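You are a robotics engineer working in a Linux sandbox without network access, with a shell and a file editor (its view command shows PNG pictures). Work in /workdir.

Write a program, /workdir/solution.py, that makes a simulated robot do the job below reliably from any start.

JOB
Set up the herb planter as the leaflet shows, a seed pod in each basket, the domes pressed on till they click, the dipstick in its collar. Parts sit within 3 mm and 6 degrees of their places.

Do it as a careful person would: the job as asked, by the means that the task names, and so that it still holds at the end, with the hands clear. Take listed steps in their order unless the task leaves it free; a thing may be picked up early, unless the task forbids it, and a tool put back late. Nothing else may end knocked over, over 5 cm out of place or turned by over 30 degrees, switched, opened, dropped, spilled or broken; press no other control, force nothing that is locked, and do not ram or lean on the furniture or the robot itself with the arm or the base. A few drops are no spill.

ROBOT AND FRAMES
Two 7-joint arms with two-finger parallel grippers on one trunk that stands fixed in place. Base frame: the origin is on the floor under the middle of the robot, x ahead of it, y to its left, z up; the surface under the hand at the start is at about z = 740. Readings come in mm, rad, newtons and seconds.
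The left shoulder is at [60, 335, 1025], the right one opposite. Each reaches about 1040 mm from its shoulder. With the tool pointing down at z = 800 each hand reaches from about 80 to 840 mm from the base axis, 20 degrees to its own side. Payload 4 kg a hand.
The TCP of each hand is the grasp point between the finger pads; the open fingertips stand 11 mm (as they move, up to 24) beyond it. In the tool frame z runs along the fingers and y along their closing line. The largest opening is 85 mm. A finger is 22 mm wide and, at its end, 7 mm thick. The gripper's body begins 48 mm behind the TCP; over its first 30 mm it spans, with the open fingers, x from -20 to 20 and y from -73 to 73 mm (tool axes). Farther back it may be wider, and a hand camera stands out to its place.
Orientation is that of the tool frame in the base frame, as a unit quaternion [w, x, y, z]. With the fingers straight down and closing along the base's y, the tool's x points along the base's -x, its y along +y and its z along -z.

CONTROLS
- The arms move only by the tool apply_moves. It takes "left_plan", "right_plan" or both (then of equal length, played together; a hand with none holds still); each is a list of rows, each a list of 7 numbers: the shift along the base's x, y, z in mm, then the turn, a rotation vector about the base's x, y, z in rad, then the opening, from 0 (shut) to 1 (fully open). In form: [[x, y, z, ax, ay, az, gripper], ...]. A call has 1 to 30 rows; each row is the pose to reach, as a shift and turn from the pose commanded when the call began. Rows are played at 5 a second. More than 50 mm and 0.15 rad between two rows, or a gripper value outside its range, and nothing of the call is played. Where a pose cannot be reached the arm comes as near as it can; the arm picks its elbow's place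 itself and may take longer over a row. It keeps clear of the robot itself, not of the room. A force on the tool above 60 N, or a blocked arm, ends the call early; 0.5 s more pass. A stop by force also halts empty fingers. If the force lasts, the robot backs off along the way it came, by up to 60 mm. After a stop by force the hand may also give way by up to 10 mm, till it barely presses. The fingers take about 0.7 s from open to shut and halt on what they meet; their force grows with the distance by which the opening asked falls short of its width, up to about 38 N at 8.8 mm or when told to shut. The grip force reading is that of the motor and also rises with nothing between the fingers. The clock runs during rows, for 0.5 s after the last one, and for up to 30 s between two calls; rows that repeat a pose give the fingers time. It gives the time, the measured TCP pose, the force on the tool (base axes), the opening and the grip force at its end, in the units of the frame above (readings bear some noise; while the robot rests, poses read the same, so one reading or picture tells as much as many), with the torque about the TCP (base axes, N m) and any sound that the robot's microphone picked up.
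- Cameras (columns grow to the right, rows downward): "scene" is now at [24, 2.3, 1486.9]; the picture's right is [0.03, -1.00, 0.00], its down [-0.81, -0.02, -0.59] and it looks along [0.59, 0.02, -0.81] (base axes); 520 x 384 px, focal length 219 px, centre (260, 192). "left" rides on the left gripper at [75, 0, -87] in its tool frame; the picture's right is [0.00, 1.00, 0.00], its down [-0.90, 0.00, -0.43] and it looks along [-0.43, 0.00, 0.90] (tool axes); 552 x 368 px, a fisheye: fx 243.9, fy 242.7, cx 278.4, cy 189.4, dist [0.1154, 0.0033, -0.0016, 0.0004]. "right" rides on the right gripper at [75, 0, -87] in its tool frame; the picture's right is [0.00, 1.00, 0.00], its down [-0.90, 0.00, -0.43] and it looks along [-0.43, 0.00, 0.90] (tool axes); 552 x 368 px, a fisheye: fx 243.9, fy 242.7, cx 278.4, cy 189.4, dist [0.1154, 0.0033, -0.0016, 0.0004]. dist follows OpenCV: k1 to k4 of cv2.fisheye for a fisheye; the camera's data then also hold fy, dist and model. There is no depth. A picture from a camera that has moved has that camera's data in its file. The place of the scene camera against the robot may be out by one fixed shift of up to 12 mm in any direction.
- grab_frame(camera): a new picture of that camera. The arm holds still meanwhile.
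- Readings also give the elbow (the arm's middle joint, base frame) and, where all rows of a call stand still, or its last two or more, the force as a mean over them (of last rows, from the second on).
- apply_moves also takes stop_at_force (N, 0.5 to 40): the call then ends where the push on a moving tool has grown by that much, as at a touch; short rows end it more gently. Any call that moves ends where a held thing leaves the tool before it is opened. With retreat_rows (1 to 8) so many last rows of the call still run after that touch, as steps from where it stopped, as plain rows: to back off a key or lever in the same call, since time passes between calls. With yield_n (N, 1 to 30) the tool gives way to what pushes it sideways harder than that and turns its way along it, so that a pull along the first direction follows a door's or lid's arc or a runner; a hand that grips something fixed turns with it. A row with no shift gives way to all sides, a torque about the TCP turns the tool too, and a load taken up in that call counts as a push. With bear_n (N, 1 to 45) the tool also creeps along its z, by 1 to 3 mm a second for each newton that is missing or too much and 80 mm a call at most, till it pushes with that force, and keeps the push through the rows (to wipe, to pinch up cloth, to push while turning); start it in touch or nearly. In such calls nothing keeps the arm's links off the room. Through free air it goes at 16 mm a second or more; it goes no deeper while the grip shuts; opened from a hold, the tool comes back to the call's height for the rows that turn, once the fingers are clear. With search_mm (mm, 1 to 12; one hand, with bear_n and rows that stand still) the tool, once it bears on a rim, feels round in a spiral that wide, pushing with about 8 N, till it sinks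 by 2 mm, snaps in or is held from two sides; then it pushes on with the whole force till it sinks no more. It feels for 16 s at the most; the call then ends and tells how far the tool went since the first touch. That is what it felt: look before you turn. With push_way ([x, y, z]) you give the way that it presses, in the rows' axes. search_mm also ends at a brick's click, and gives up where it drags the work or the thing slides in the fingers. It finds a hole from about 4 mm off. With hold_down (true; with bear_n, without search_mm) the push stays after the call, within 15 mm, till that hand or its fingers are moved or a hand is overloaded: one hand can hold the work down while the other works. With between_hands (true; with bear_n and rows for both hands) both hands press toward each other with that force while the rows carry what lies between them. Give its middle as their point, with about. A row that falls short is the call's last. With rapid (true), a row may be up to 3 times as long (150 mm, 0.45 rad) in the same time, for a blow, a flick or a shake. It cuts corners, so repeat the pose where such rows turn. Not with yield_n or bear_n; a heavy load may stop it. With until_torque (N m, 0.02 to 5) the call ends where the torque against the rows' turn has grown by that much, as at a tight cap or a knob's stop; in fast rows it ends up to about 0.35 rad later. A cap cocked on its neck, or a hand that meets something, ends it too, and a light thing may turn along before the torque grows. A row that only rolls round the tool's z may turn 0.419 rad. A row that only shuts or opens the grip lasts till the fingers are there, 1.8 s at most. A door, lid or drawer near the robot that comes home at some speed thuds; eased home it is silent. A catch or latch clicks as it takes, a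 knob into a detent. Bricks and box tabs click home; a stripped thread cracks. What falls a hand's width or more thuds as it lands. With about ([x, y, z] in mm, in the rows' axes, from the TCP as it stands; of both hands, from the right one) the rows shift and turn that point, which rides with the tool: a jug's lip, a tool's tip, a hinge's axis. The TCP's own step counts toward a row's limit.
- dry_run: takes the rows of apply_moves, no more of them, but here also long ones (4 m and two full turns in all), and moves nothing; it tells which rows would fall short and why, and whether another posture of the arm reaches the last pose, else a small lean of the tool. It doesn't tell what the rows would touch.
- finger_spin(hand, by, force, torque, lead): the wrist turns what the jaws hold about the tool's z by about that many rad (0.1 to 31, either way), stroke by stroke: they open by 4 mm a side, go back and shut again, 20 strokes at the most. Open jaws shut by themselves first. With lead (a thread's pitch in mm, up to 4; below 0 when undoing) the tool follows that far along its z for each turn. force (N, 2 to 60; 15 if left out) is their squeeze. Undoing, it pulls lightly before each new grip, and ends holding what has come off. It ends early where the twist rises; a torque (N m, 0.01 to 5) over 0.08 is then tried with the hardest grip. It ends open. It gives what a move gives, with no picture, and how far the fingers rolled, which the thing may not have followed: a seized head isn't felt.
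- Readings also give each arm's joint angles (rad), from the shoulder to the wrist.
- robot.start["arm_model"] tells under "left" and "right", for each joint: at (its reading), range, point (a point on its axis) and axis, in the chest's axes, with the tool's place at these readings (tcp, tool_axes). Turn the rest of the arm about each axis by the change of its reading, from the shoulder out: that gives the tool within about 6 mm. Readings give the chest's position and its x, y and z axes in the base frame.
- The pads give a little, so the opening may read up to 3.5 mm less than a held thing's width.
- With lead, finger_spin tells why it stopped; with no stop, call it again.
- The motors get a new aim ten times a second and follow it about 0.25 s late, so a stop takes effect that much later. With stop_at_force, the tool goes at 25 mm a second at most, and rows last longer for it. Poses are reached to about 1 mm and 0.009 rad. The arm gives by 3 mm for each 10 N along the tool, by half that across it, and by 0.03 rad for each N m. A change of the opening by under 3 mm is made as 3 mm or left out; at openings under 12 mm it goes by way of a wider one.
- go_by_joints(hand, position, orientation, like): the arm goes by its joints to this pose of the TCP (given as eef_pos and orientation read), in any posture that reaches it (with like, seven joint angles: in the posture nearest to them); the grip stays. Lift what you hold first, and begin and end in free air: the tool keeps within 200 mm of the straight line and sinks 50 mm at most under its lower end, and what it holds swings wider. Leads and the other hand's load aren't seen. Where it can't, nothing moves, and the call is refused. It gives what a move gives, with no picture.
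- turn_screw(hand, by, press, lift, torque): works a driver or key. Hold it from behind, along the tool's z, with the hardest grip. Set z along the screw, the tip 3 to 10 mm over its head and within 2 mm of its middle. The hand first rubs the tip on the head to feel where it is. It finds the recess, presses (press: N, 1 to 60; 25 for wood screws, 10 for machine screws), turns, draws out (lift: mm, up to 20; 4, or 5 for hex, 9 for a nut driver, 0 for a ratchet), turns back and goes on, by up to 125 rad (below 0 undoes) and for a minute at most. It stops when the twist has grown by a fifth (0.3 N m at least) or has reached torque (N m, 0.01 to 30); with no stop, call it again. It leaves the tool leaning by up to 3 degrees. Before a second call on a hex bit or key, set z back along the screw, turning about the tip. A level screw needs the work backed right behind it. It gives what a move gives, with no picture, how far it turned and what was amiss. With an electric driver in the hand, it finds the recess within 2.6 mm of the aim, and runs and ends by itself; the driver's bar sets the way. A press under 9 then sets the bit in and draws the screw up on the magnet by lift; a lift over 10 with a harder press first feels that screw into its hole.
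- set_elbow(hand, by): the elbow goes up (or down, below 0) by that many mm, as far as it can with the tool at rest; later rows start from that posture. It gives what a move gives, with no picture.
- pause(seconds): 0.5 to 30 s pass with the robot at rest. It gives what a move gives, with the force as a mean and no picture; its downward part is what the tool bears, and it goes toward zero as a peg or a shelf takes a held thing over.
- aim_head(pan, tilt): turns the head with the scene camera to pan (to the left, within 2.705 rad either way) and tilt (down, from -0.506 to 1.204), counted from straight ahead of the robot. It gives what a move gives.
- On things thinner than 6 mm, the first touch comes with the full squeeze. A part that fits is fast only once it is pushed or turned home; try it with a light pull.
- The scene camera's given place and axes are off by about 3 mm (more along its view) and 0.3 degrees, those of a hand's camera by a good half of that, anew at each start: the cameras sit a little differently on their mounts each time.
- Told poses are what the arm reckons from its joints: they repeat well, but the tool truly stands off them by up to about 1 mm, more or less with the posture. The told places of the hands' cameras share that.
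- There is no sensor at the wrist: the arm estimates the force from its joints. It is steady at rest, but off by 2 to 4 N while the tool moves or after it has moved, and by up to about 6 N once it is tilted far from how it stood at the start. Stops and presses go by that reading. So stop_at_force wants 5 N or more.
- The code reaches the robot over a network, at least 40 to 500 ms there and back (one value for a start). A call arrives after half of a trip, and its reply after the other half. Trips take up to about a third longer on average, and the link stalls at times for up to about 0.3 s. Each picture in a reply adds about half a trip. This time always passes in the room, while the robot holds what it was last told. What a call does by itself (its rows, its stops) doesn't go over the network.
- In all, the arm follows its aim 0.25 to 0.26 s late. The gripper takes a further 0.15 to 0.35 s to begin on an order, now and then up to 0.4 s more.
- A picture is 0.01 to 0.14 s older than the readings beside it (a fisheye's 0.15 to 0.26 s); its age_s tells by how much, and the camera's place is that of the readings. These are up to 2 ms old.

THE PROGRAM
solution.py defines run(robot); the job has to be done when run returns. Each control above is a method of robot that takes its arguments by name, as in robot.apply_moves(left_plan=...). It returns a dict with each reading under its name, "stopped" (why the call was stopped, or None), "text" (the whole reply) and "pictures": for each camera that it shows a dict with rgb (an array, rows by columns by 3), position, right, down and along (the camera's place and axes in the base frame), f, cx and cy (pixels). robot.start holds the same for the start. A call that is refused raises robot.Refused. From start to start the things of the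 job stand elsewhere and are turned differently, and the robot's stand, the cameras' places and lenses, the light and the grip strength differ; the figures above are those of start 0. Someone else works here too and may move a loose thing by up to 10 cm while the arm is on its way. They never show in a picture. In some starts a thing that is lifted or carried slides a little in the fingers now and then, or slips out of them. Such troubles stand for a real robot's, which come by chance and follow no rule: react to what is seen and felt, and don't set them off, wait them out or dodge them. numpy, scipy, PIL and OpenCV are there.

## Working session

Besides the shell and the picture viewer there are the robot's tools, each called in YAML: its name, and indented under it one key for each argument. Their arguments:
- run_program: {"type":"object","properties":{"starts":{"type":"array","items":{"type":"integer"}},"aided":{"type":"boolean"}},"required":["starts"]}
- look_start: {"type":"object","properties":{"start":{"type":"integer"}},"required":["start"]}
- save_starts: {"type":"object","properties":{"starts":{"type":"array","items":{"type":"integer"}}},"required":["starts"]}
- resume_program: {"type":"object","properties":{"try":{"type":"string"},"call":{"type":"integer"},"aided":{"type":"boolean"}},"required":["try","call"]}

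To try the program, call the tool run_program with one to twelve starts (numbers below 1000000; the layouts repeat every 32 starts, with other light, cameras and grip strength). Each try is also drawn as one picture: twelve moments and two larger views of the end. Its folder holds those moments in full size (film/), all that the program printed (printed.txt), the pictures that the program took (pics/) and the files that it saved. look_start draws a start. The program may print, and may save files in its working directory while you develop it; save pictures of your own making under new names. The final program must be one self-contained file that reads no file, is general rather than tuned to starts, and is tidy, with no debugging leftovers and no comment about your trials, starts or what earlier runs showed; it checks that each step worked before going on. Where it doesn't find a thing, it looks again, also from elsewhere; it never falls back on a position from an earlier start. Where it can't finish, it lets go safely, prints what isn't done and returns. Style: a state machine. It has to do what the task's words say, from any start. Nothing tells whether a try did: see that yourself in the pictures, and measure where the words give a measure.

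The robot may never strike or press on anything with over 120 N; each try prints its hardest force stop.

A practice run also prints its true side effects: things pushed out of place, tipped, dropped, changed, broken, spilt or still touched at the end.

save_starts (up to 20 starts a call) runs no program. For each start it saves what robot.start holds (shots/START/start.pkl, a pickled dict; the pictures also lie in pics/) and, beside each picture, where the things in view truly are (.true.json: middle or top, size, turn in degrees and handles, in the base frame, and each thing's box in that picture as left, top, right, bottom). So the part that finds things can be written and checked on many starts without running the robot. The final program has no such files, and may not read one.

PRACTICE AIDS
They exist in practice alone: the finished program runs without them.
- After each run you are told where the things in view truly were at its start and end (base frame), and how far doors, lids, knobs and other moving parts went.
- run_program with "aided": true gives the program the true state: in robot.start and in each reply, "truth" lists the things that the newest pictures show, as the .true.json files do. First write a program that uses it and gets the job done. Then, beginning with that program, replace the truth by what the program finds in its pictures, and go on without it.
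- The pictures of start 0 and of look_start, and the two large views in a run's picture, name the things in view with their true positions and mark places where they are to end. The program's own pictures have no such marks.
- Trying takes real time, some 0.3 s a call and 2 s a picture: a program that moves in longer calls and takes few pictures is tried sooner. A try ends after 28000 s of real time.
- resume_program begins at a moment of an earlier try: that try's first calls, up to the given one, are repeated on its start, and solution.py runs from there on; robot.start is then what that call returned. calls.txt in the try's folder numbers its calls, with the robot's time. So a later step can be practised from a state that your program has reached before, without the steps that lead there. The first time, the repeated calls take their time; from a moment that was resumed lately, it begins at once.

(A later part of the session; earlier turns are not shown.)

View /workdir/pics/m.png

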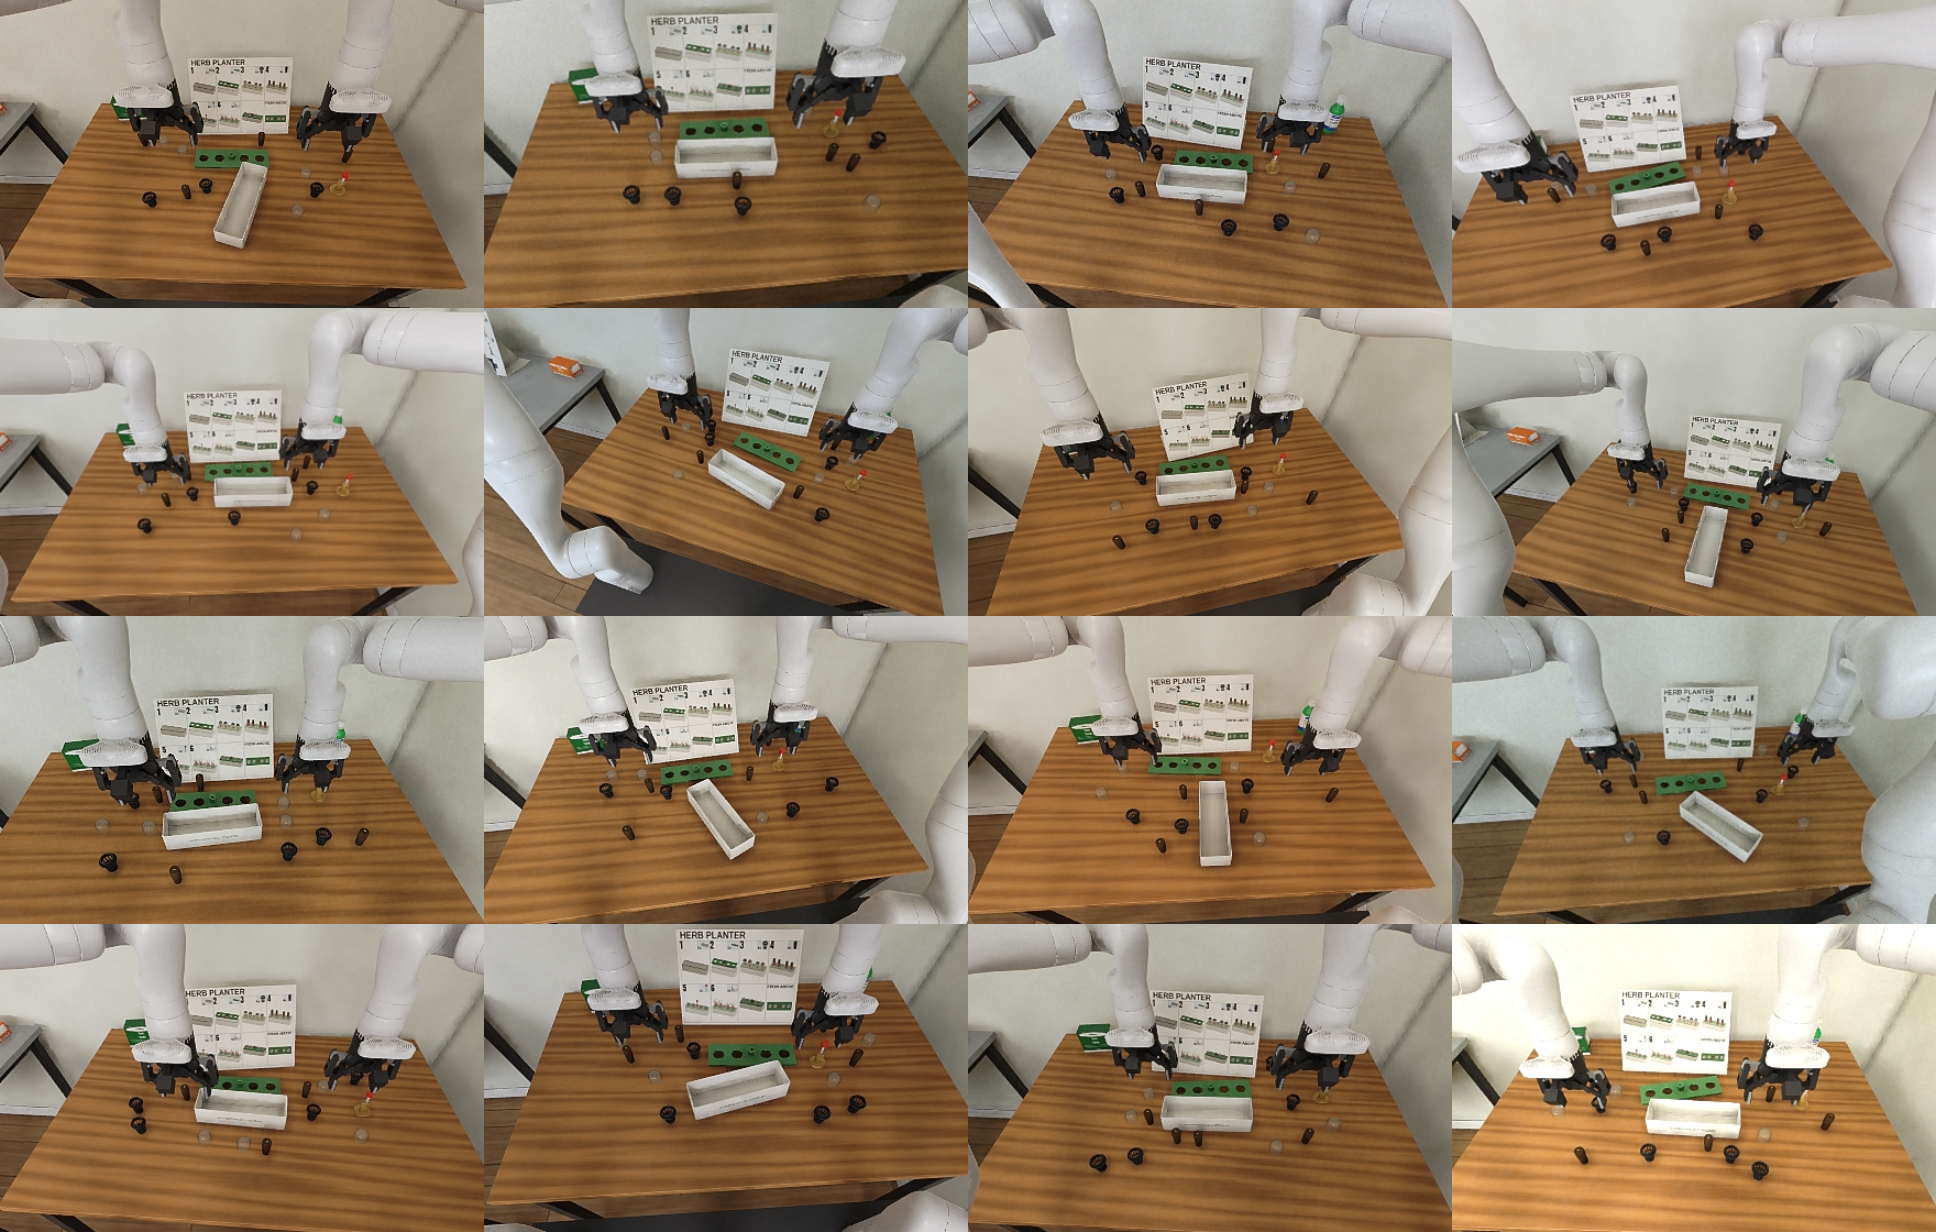

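```bash
mkdir -p /workdir/dev && cd /workdir && cat > dev/lib0.py <<'E'
import numpy as np, cv2, pickle, time
from scipy.spatial.transform import Rotation as Rot
R0=np.diag([-1.,1.,-1.])
def rz(a): return Rot.from_rotvec([0,0,a]).as_matrix()
def ry(a): return Rot.from_rotvec([0,a,0]).as_matrix()
def rx(a): return Rot.from_rotvec([a,0,0]).as_matrix()
def q2R(q): return Rot.from_quat([q[1],q[2],q[3],q[0]]).as_matrix()
class B:
    def __init__(s,robot):
        s.r=robot; s.last=robot.start; s.n=0
        s.p={h:np.array(s.last[h+'_eef_pos'],float) for h in('left','right')}
        s.R={h:q2R(s.last[h+'_orientation']) for h in('left','right')}
        s.g={h:min(1,s.last[h+'_gripper_width']/85) for h in('left','right')}
    def move(s,h,p=None,R=None,g=None,step=45,hold=0,**kw):
        p=s.p[h] if p is None else np.array(p,float); R=s.R[h] if R is None else R
        g=s.g[h] if g is None else g/85
        d=p-s.p[h]; w=Rot.from_matrix(R@s.R[h].T).as_rotvec()
        n=int(max(1,np.ceil(np.linalg.norm(d)/step),np.ceil(np.linalg.norm(w)/0.14)))
        rows=[[*(d*k/n),*(w*k/n),g] for k in range(1,n+1)]
        rows+= [rows[-1]]*hold
        rows=[[float(v) for v in r] for r in rows]
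        r=s.r.apply_moves(**{h+'_plan':rows},**kw); s.last=r
        s.g[h]=g
        if r['stopped'] or kw:
            s.p[h]=np.array(r[h+'_eef_pos'],float); s.R[h]=q2R(r[h+'_orientation'])
        else: s.p[h]=p; s.R[h]=R
        print('move',h,np.round(p,1),'->',r[h+'_eef_pos'],'F',r[h+'_ft_force'],'w',r[h+'_gripper_width'],r[h+'_finger_force'],'t',r['clock'],r['stopped'],list(r['pictures']))
        return r
    def shot(s,c,name):
        r=s.r.grab_frame(camera=c); pic=r['pictures'][c]
        pickle.dump((pic,r.get('truth')),open(name+'.pkl','wb'))
        cv2.imwrite(name+'.png',pic['rgb'][...,::-1]); return pic
E
cat > dev/e1.py <<'E'
def run(robot):
    b=B(robot)
    print(robot.start.get('truth'))
    r=b.move('right',[420,-350,1100]); print(r['text']); print(r.keys())
    for i,(p,a) in enumerate([([750,60,1000],0.8),([820,60,950],1.2),([820,130,950],1.2),([820,-10,950],1.2),([830,130,900],1.0),([830,-10,900],1.0)]):
        r=b.move('left',p,ry(-a)@R0)
        b.shot('left',f'leaf{i}')
    print(r['text'])
    b.move('left',[700,60,1000],R0)
    b.move('left',[740,62,860],R0); b.shot('left','deck0')
    b.move('left',[640,62,860],ry(-0.5)@R0); b.shot('left','deck1')
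    b.move('left',[530,336,860],R0); b.shot('left','bask0')
    b.move('left',[481,336,830],R0); b.shot('left','bask1')
    b.move('left',[560,213,860],R0); b.shot('left','pod0')
    b.move('left',[737,269,860],R0)
    b.move('left',[737,269,810],R0); b.shot('left','dome0')
    b.move('left',[600,200,1000],R0)
    b.move('left',[520,0,900],R0); b.shot('left','tank0')
    b.move('right',[590,-343,880],R0); b.shot('right','dip0')
E
cat dev/lib0.py dev/e1.py > solution.py
python3 - <<'E'
import json,numpy as np
c=json.load(open('shots/0/pics/000_scene.json'))
for u,v in [(213,142),(303,142),(210,72),(307,72)]:
    d=np.array(c['along'])+np.array(c['right'])*(u-260)/c['f']+np.array(c['down'])*(v-192)/c['f']
    p=np.array(c['position']); print(p+d*(740-p[2])/d[2], p+d*(1000-p[0])/d[0])
E
```

```text
[868.95267337 262.32431829 740.        ] [1000.          302.65260276  624.16008216]
[ 881.45788933 -190.58198134  740.        ] [1000.         -217.24759077  636.74233153]
[1586.2115468   393.57152522  740.        ] [1000.          246.74897325 1020.27023946]
[1604.84714383 -281.36118479  740.        ] [1000.         -172.82971918 1025.77103959]
```

```bash
cd /workdir && sed -i 's/\[(\[750,60,1000\].*\]):/[([650,40,1000],0.8),([740,40,960],1.0),([760,150,1020],1.0),([760,-50,1020],1.0),([760,150,890],0.9),([760,-50,890],0.9)]):/' dev/e1.py && cat dev/lib0.py dev/e1.py > solution.py && grep -n enumerate solution.py
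```

```text
37:    for i,(p,a) in enumerate([([650,40,1000],0.8),([740,40,960],1.0),([760,150,1020],1.0),([760,-50,1020],1.0),([760,150,890],0.9),([760,-50,890],0.9)]):
```

run_program:
  starts: [0]
  aided: true

```text
start 0: the program ran to its end; ended at 42 s after 32 calls; force stops 0; side effects: none; picture: runs/003_start0/film.png
truly, at the start (base frame, mm): planter tank middle [477.0, 11.0, 775.0], turned -16.0 degrees; planter deck middle [702.0, 62.0, 758.0], turned -89.0 degrees; net basket middle [481.0, 336.0, 767.0], turned -178.0 degrees; peat seed pod middle [514.0, 213.0, 772.0], turned -106.0 degrees; net basket middle [545.0, 147.0, 767.0], turned 8.0 degrees; peat seed pod middle [782.0, 442.0, 772.0], turned -66.0 degrees; net basket middle [538.0, -252.0, 767.0], turned 34.0 degrees; peat seed pod middle [796.0, -59.0, 772.0], turned 113.0 degrees; net basket middle [843.0, -232.0, 767.0], turned 56.0 degrees; peat seed pod middle [709.0, -399.0, 772.0], turned -139.0 degrees; water dipstick middle [562.0, -343.0, 790.0], turned -68.0 degrees; seedling dome middle [737.0, 269.0, 758.0], turned 55.0 degrees; seedling dome middle [788.0, 357.0, 758.0], turned -148.0 degrees; seedling dome middle [458.0, -178.0, 758.0], turned -110.0 degrees; seedling dome middle [628.0, -229.0, 758.0], turned -139.0 degrees; dipstick holder middle [562.0, -343.0, 765.0], turned -68.0 degrees
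truly, at the end (base frame, mm): planter tank middle [477.0, 11.0, 775.0], turned -16.0 degrees; planter deck middle [702.0, 62.0, 758.0], turned -89.0 degrees; net basket middle [481.0, 336.0, 767.0], turned -178.0 degrees; peat seed pod middle [514.0, 213.0, 772.0], turned -106.0 degrees; net basket middle [545.0, 147.0, 767.0], turned 8.0 degrees; peat seed pod middle [782.0, 442.0, 772.0], turned -66.0 degrees; net basket middle [538.0, -252.0, 767.0], turned 34.0 degrees; peat seed pod middle [796.0, -59.0, 772.0], turned 113.0 degrees; net basket middle [843.0, -232.0, 767.0], turned 56.0 degrees; peat seed pod middle [709.0, -399.0, 772.0], turned -139.0 degrees; water dipstick middle [562.0, -343.0, 790.0], turned -68.0 degrees; seedling dome middle [737.0, 269.0, 758.0], turned 55.0 degrees; seedling dome middle [788.0, 357.0, 758.0], turned -148.0 degrees; seedling dome middle [458.0, -178.0, 758.0], turned -110.0 degrees; seedling dome middle [628.0, -229.0, 758.0], turned -139.0 degrees; dipstick holder middle [562.0, -343.0, 765.0], turned -68.0 degrees
h', 'pictures'])
move left [ 650.   40. 1000.] -> [650.1, 41.1, 1000.3] F [0.3, -0.2, 1.1] w 85.1 0.0 t 4.5 None []
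move left [740.  40. 960.] -> [740.0, 39.6, 960.6] F [-0.3, -0.8, 0.9] w 85.1 0.1 t 7.2 None []
move left [ 760.  150. 1020.] -> [759.8, 150.0, 1020.2] F [0.4, -1.0, 1.5] w 85.1 0.2 t 8.7 None []
move left [ 760.  -50. 1020.] -> [759.7, -50.3, 1019.3] F [-1.2, 0.0, -1.0] w 85.1 0.0 t 10.6 None []
move left [760. 150. 890.] -> [759.8, 150.6, 890.9] F [-0.6, -0.5, 0.4] w 85.1 0.2 t 13.1 None []
move left [760. -50. 890.] -> [759.6, -49.7, 889.8] F [0.6, -0.9, 0.3] w 85.1 0.0 t 15.0 None []
clock: 15.0
left_eef_pos: [759.6, -49.7, 889.8]
left_orientation: [0.434, -0.002, 0.901, 0.0]
left_ft_force: [0.6, -0.9, 0.3]
left_moment: [-0.1, 0.0, -0.15]
left_gripper_width: 85.1
left_finger_force: 0.0
left_joint angles: [0.668, 0.953, -0.047, 1.253, 1.326, 0.574, 1.407]
left_elbow: [332.0, 122.0, 1269.0]
right_eef_pos: [419.8, -349.6, 1100.1]
right_orientation: [0.001, 0.001, 1.0, 0.0]
right_ft_force: [-0.6, -0.3, 0.9]
right_moment: [0.08, -0.03, -0.06]
right_gripper_width: 85.1
right_finger_force: 0.0
right_joint angles: [-0.716, 0.178, -0.792, 1.545, 0.127, 1.471, 3.06]
right_elbow: [108.0, -382.1, 1440.1]
left joints allow a turn about the tool's z of: [1.571, -6.109]
chest position: [-0.0, -0.0, 1024.7]
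chest axes: [[1.0, 0.0, 0.0], [0.0, 1.0, 0.0], [0.0, 0.0, 1.0]]
head pan, tilt: [0.028, 0.944]
move left [ 700.   60. 1000.] -> [703.1, 52.3, 992.0] F [0.2, -0.5, -0.1] w 85.1 0.1 t 17.9 None []
move left [740.  62. 860.] -> [742.6, 54.7, 851.7] F [0.0, -0.7, -1.0] w 85.1 0.1 t 19.6 None []
move left [640.  62. 860.] -> [643.6, 54.5, 851.4] F [1.7, 0.3, 0.2] w 85.1 0.1 t 22.8 None []
move left [530. 336. 860.] -> [532.8, 327.9, 851.5] F [-0.3, -0.8, 1.1] w 85.1 0.1 t 25.3 None []
move left [481. 336. 830.] -> [484.2, 328.9, 821.3] F [-0.7, 0.4, 0.0] w 85.1 0.0 t 26.6 None []
move left [560. 213. 860.] -> [563.0, 207.4, 852.0] F [-0.2, 1.1, 0.3] w 85.1 0.2 t 29.0 None []
move left [737. 269. 860.] -> [740.0, 261.7, 852.4] F [-1.3, 0.7, 0.2] w 85.1 0.0 t 31.7 None []
move left [737. 269. 810.] -> [740.3, 261.8, 803.0] F [0.1, 0.0, 1.5] w 85.1 0.1 t 32.7 None []
move left [ 600.  200. 1000.] -> [604.1, 193.1, 991.5] F [0.9, 0.6, 1.4] w 85.1 0.0 t 35.6 None []
move left [520.   0. 900.] -> [523.4, -6.6, 892.0] F [-0.7, 0.1, 1.8] w 85.1 0.0 t 38.2 None []
move right [ 590. -343.  880.] -> [590.1, -344.0, 880.7] F [0.0, -0.4, 1.2] w 85.1 0.1 t 41.2 None []
```

```bash
cd /workdir/runs/003_start0; ls . pics film; cut -c1-600 printed.txt | head -40; cat calls.txt | cut -c1-250; python3 -c "
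import cv2,numpy as np
ims=[cv2.rotate(cv2.imread(f'leaf{s}.png'),cv2.ROTATE_180) for s in range(6)]
ims=[cv2.resize(i,None,fx=1.6,fy=1.6,interpolation=cv2.INTER_CUBIC) for i in ims]
cv2.imwrite('/workdir/pics/m.png',np.vstack([np.hstack(ims[i*2:i*2+2]) for i in range(3)]))
"
```

```text
.:
bask0.pkl
bask0.png
bask1.pkl
bask1.png
calls.txt
deck0.pkl
deck0.png
deck1.pkl
deck1.png
dip0.pkl
dip0.png
dome0.pkl
dome0.png
film
film.png
leaf0.pkl
leaf0.png
leaf1.pkl
leaf1.png
leaf2.pkl
leaf2.png
leaf3.pkl
leaf3.png
leaf4.pkl
leaf4.png
leaf5.pkl
leaf5.png
pics
pod0.pkl
pod0.png
printed.txt
solution.py
tank0.pkl
tank0.png

film:
00_0s.png
01_7s.png
02_7s.png
03_13s.png
04_20s.png
05_20s.png
06_25s.png
07_25s.png
08_32s.png
09_38s.png
10_38s.png
11_42s.png

pics:
000_left.json
000_left.png
000_right.json
000_right.png
000_scene.json
000_scene.png
003_left.json
003_left.png
006_left.json
006_left.png
008_left.json
008_left.png
010_left.json
010_left.png
013_left.json
013_left.png
015_left.json
015_left.png
019_left.json
019_left.png
021_left.json
021_left.png
024_left.json
024_left.png
026_left.json
026_left.png
028_left.json
028_left.png
032_left.json
032_left.png
036_left.json
036_left.png
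038_right.json
038_right.png
[{'name': 'planter tank', 'centre': [477.0, 11.0, 775.0], 'size': [300.0, 96.0, 70.0], 'yaw': -16.0, 'tilt': 0, 'foot_top_z': [740.0, 810.0]}, {'name': 'planter deck', 'centre': [702.0, 62.0, 758.0], 'size': [300.0, 96.0, 36.0], 'yaw': -89.0, 'tilt': 0, 'foot_top_z': [740.0, 776.0]}, {'name': 'net basket', 'centre': [481.0, 336.0, 767.0], 'size': [49.0, 47.0, 55.0], 'yaw': -178.0, 'tilt': 0, 'foot_top_z': [740.0, 795.0]}, {'name': 'peat seed pod', 'centre': [514.0, 213.0, 772.0], 'size': [28.0, 28.0, 64.0], 'yaw': -106.0, 'tilt': 0, 'foot_top_z': [740.0, 804.0]}, {'name': 'net basket', 'centre
move right [ 420. -350. 1100.] -> [419.9, -350.2, 1100.0] F [-0.4, 0.7, 1.0] w 85.1 0.2 t 1.6 None []
clock: 1.6
left_eef_pos: [428.1, 166.7, 1100.9]
left_orientation: [0.0, 0.001, 1.0, 0.0]
left_ft_force: [0.1, 0.0, -0.6]
left_moment: [-0.05, 0.02, -0.02]
left_gripper_width: 85.1
left_finger_force: 0.0
left_joint angles: [0.003, 0.258, -0.55, 1.422, 0.133, 1.499, 2.595]
left_elbow: [163.8, 335.9, 1432.9]
right_eef_pos: [419.9, -350.2, 1100.0]
right_orientation: [0.001, 0.001, 1.0, 0.001]
right_ft_force: [-0.4, 0.7, 1.0]
right_moment: [0.1, 0.14, -0.06]
right_gripper_width: 85.1
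right_finger_force: 0.2
right_joint angles: [-0.719, 0.178, -0.792, 1.545, 0.126, 1.47, 3.061]
right_elbow: [108.0, -382.1, 1440.0]
right joints allow a turn about the tool's z of: [6.283, 0.0]
chest position: [-0.0, -0.0, 1024.7]
chest axes: [[1.0, -0.0001, 0.0], [0.0001, 1.0, 0.0], [0.0, 0.0, 1.0]]
head pan, tilt: [0.028, 0.944]
dict_keys(['stopped', 'text', 'clock', 'left_eef_pos', 'left_orientation', 'left_ft_force', 'left_moment', 'left_gripper_width', 'left_finger_force', 'left_joint angles', 'left_elbow', 'right_eef_pos', 'right_orientation', 'right_ft_force', 'right_moment', 'right_gripper_width', 'right_finger_force', 'right_joint angles', 'right_elbow', "right joints allow a turn about the tool's z of", 'chest position', 'chest axes', 'head pan, tilt', 'truth', 'pictures'])
move left [ 650.   40. 1000.] -> [650.1, 41.1, 1000.3] F [0.3, -0.2, 1.1] w 85.1 0.0 t 4.5 None []
move left [740.  40. 960.] -> [740.0, 39.6, 960.6] F [-0.3, -0.8, 0.9] w 85.1 0.1 t 7.2 None []
move left [ 760.  150. 1020.] -> [759.8, 150.0, 1020.2] F [0.4, -1.0, 1.5] w 85.1 0.2 t 8.7 None []
move left [ 760.  -50. 1020.] -> [759.7, -50.3, 1019.3] F [-1.2, 0.0, -1.0] w 85.1 0.0 t 10.6 None []
move left [760. 150. 890.] -> [759.8, 150.6, 890.9] F [-0.6, -0.5, 0.4] w 85.1 0.2 t 13.1 None []
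move left [760. -50. 890.] -> [759.6, -49.7, 889.8] F [0.6, -0.9, 0.3] w 85.1 0.0 t 15.0 None []
clock: 15.0
left_eef_pos: [759.6, -49.7, 889.8]
left_orientation: [0.434, -0.002, 0.901, 0.0]
left_ft_force: [0.6, -0.9, 0.3]
left_moment: [-0.1, 0.0, -0.15]
left_gripper_width: 85.1
left_finger_force: 0.0
left_joint angles: [0.668, 0.953, -0.047, 1.253, 1.326, 0.574, 1.407]
left_elbow: [332.0, 122.0, 1269.0]
right_eef_pos: [419.8, -349.6, 1100.1]
1 1.6 s apply_moves
2 4.5 s apply_moves
3 4.7 s grab_frame
4 7.2 s apply_moves
5 7.3 s grab_frame
6 8.7 s apply_moves
7 8.8 s grab_frame
8 10.6 s apply_moves
9 10.8 s grab_frame
10 13.1 s apply_moves
11 13.2 s grab_frame
12 15.0 s apply_moves
13 15.2 s grab_frame
14 17.9 s apply_moves
15 19.6 s apply_moves
16 19.7 s grab_frame
17 22.8 s apply_moves
18 22.9 s grab_frame
19 25.3 s apply_moves
20 25.4 s grab_frame
21 26.6 s apply_moves
22 26.7 s grab_frame
23 29.0 s apply_moves
24 29.2 s grab_frame
25 31.7 s apply_moves
26 32.7 s apply_moves
27 32.9 s grab_frame
28 35.6 s apply_moves
29 38.2 s apply_moves
30 38.3 s grab_frame
31 41.2 s apply_moves
32 41.4 s grab_frame
```

View /workdir/pics/m.png

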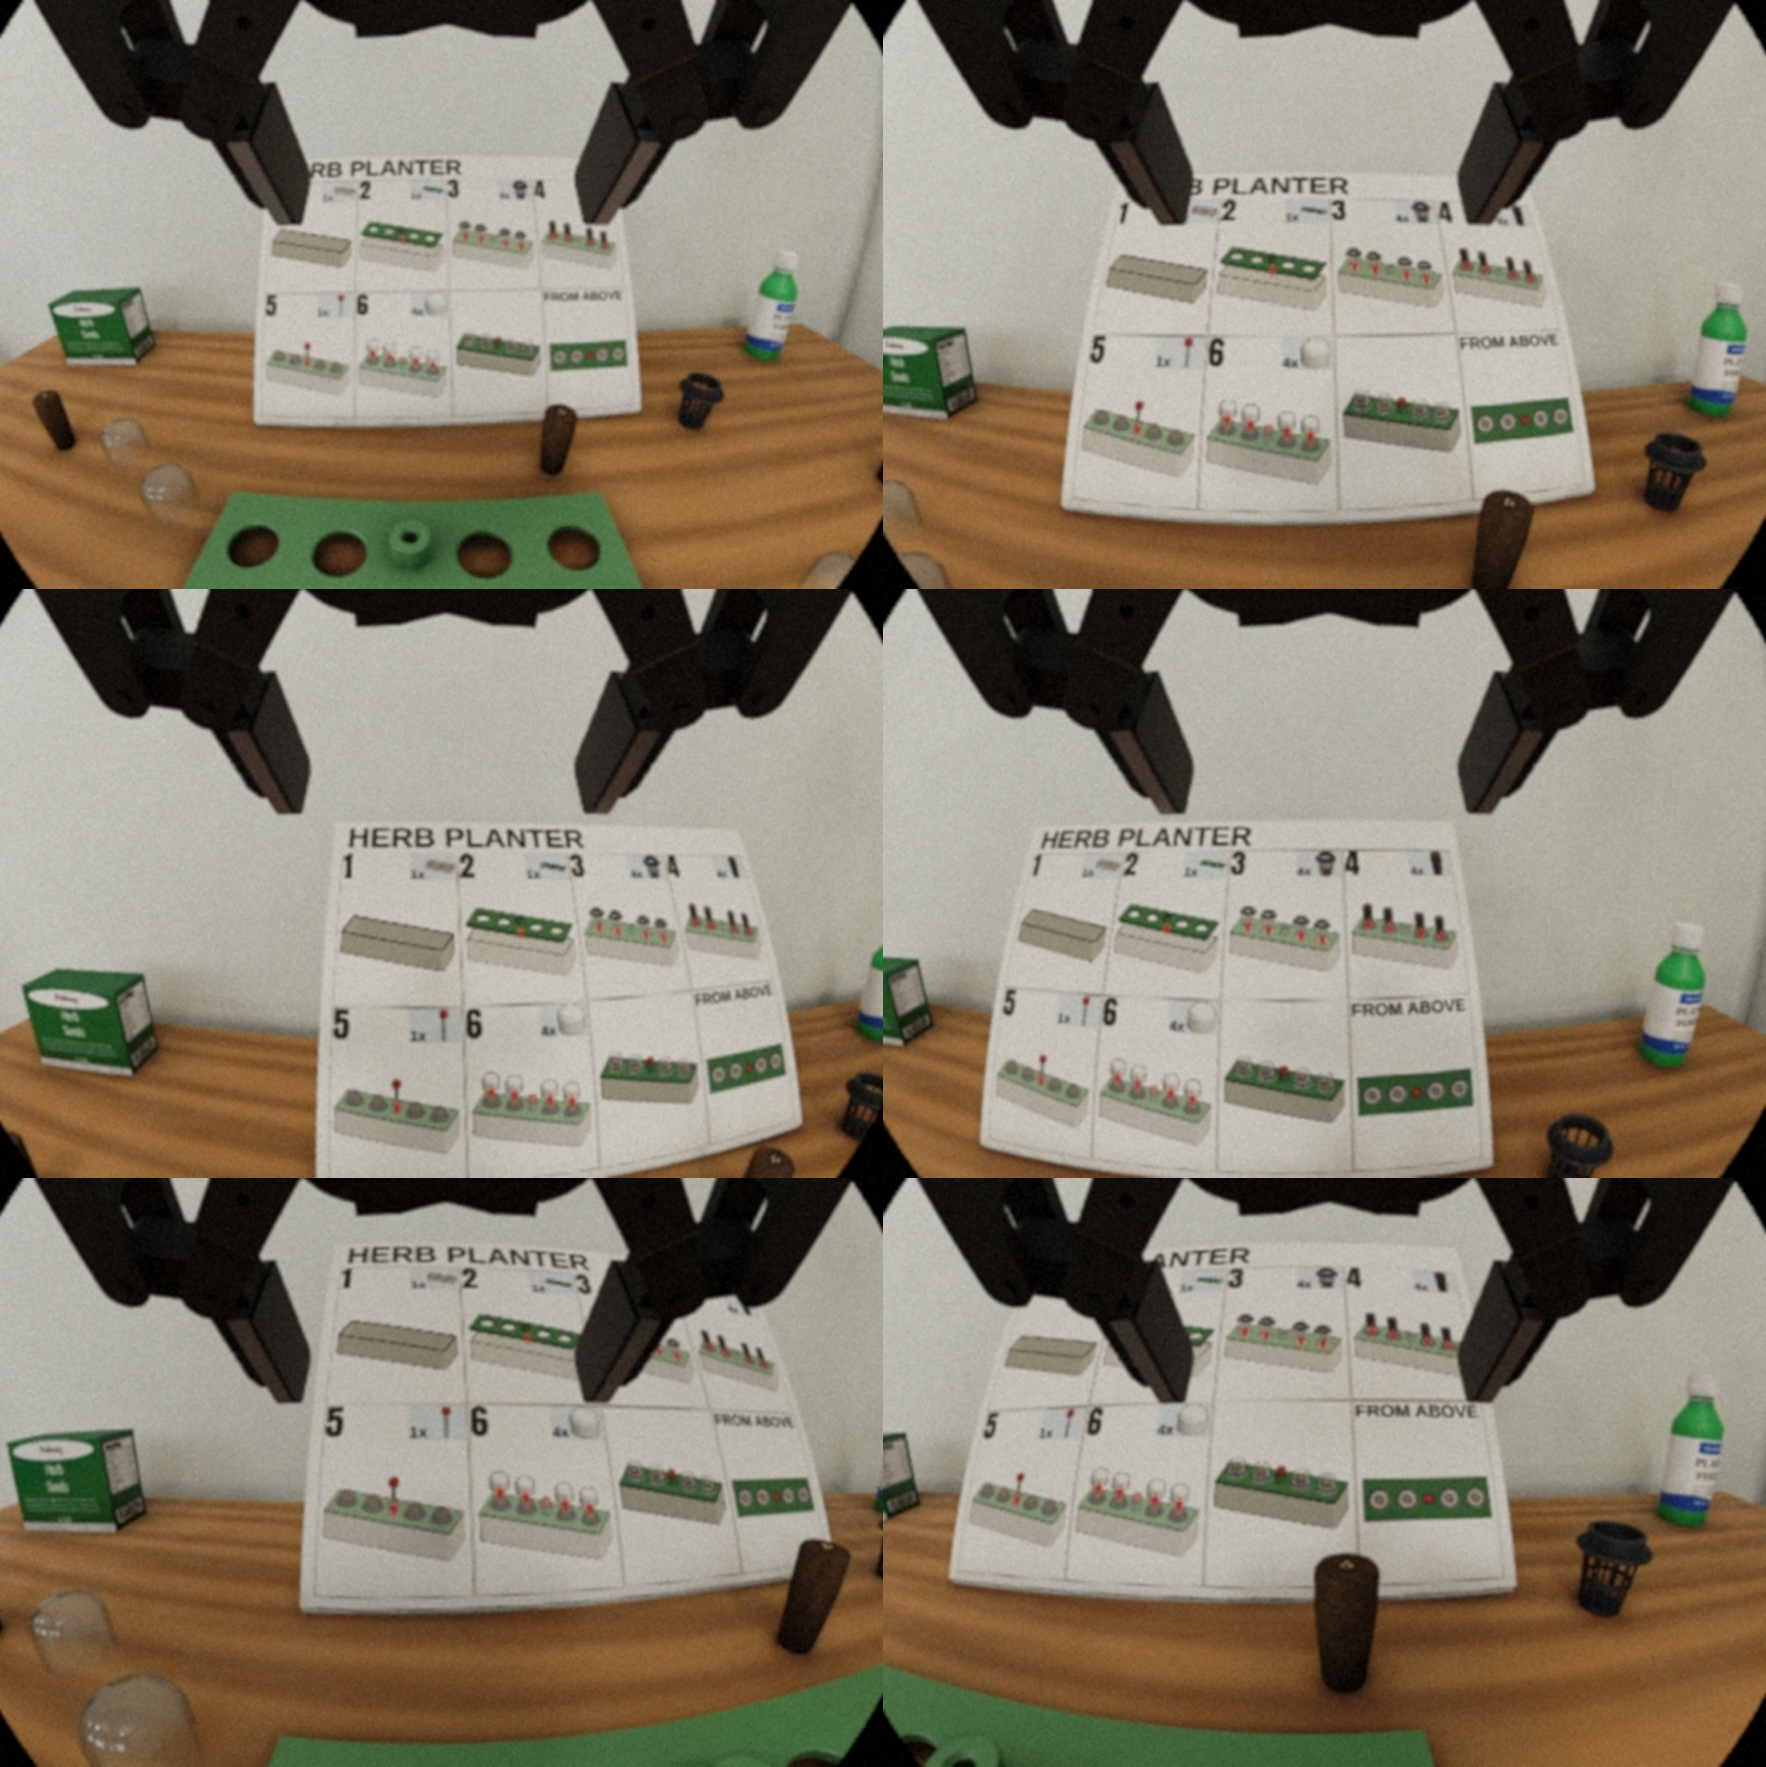

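```bash
cd /workdir/runs/003_start0; python3 -c "
import cv2,numpy as np
ims=[cv2.rotate(cv2.imread(f'{s}.png'),cv2.ROTATE_180) for s in 'deck0 deck1 bask0 bask1 pod0 dome0 tank0 dip0'.split()]
ims=[cv2.resize(i,None,fx=1.5,fy=1.5,interpolation=cv2.INTER_CUBIC) for i in ims]
cv2.imwrite('/workdir/pics/m.png',np.vstack([np.hstack(ims[i*2:i*2+2]) for i in range(4)]))
"
```

```text
(no output)
```

View /workdir/pics/m.png

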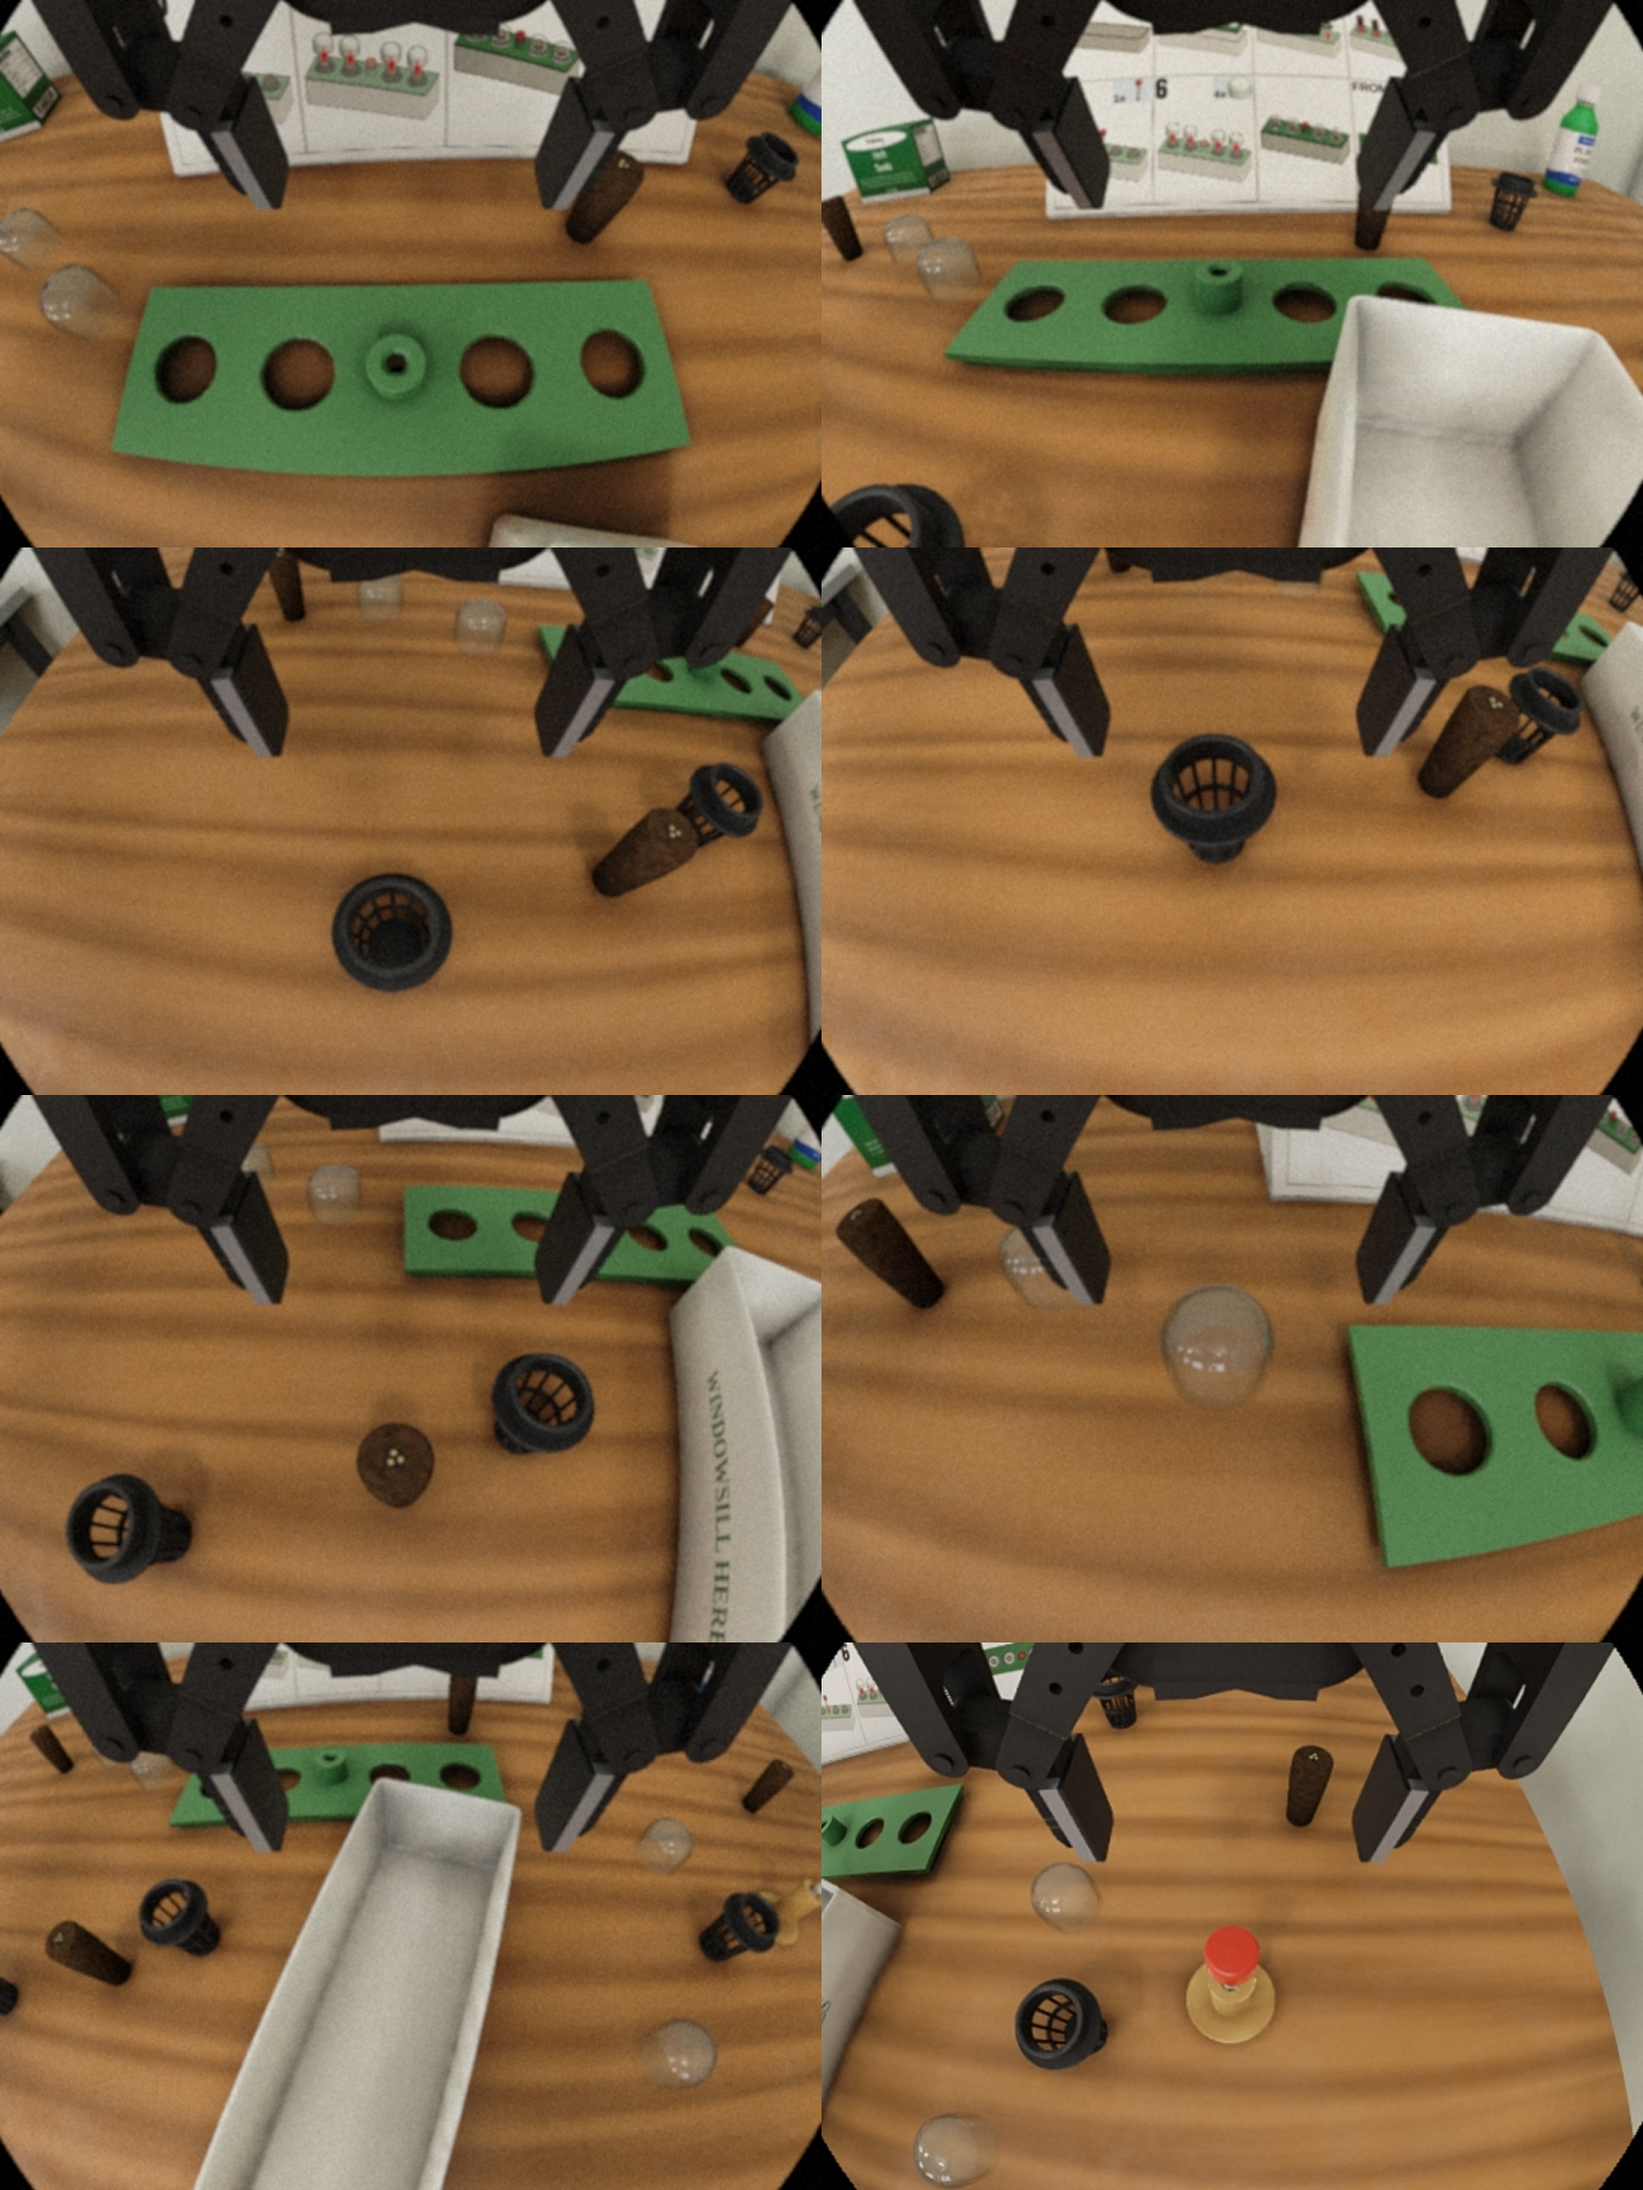

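```bash
cd /workdir && python3 - <<'E'
s=open('dev/lib0.py').read()
s=s.replace("        else: s.p[h]=p; s.R[h]=R\n","""        else:
            s.p[h]=p; s.R[h]=R
            e=np.array(r[h+'_eef_pos'])-p
            if np.linalg.norm(e)>2.5 and np.linalg.norm(r[h+'_ft_force'])<4:
                print('  rebase',e, r['text'].split('head pan')[-1]); s.p[h]=np.array(r[h+'_eef_pos'],float); s.R[h]=q2R(r[h+'_orientation'])
        extra={k:v for k,v in r.items() if k not in KNOWN and 'allow a turn' not in k}
        if extra: print('  extra',extra)
""")
s=s.replace("class B:","""KNOWN=set(['stopped', 'text', 'clock','chest position', 'chest axes', 'head pan, tilt', 'truth', 'pictures']+[h+'_'+k for h in ('left','right') for k in ('eef_pos','orientation','ft_force','moment','gripper_width','finger_force','joint angles','elbow')])
RF=np.diag([1.,-1.,-1.])
def tool(head,tilt,flip=True): return rz(np.radians(head))@ry(-np.radians(tilt))@(RF if flip else R0)
class B:""")
s+='''    def truth(s,name=None):
        t=s.r.grab_frame(camera='scene')['truth']
        return [x for x in t if name is None or name in x['name']]
    def flip(s,h):
        sg=1 if h=='left' else -1
        s.move(h,R=rz(sg*np.pi/2)@R0); s.move(h,R=RF)
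'''
open('dev/lib0.py','w').write(s)
E
cat > dev/e2.py <<'E'
def run(robot):
    b=B(robot)
    b.move('right',[450,-300,1100])
    b.move('left',[450,300,1050])
    b.flip('left')
    b.move('right',[480,-130,1010],tool(90,64.5,False))
    b.shot('right','empty')
    for name,xy,zc,w,zshow in [('bask',(481,336),789,43,985),('pod',(514,213),793,25,995),('dome',(737,269),757,41,965),('deck',(702,62),767,18,975)]:
        head=0 if name!='deck' else 0
        R=tool(head,30); c=np.array([*xy,zc],float); off=R[:,2]*(12 if name!='deck' else 17)
        b.move('left',c-off+[0,0,110],R,g=70 if name!='pod' else 55); b.shot('left',name+'_above')
        b.move('left',c-off+[0,0,40]); b.shot('left',name+'_above2')
        b.move('left',c-off); b.shot('left',name+'_at')
        for g in range(w+9,w-1,-3): b.move('left',g=g,hold=2)
        b.shot('left',name+'_grip')
        b.move('left',c-off+[0,0,150]); b.shot('left',name+'_lift')
        R2=tool(-90,30); off2=R2[:,2]*12
        b.move('left',np.array([480,120,zshow])-off2,R2)
        b.move('left',np.array([480,(-65 if name!='deck' else -10),zshow])-off2,R2); b.shot('right',name+'_side'); b.shot('left',name+'_held')
        b.move('left',b.p['left']+[0,0,45]); b.shot('right',name+'_under')
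        b.move('left',np.array([480,120,zshow])-off2,R2)
        b.move('left',c-off+[0,0,150],R)
        b.move('left',c-off+[0,0,10])
        b.move('left',c-off+[0,0,0.5])
        b.move('left',g=w+20,hold=2)
        b.move('left',c-off+[0,0,150])
E
cat dev/lib0.py dev/e2.py > solution.py
```

```text
(no output)
```

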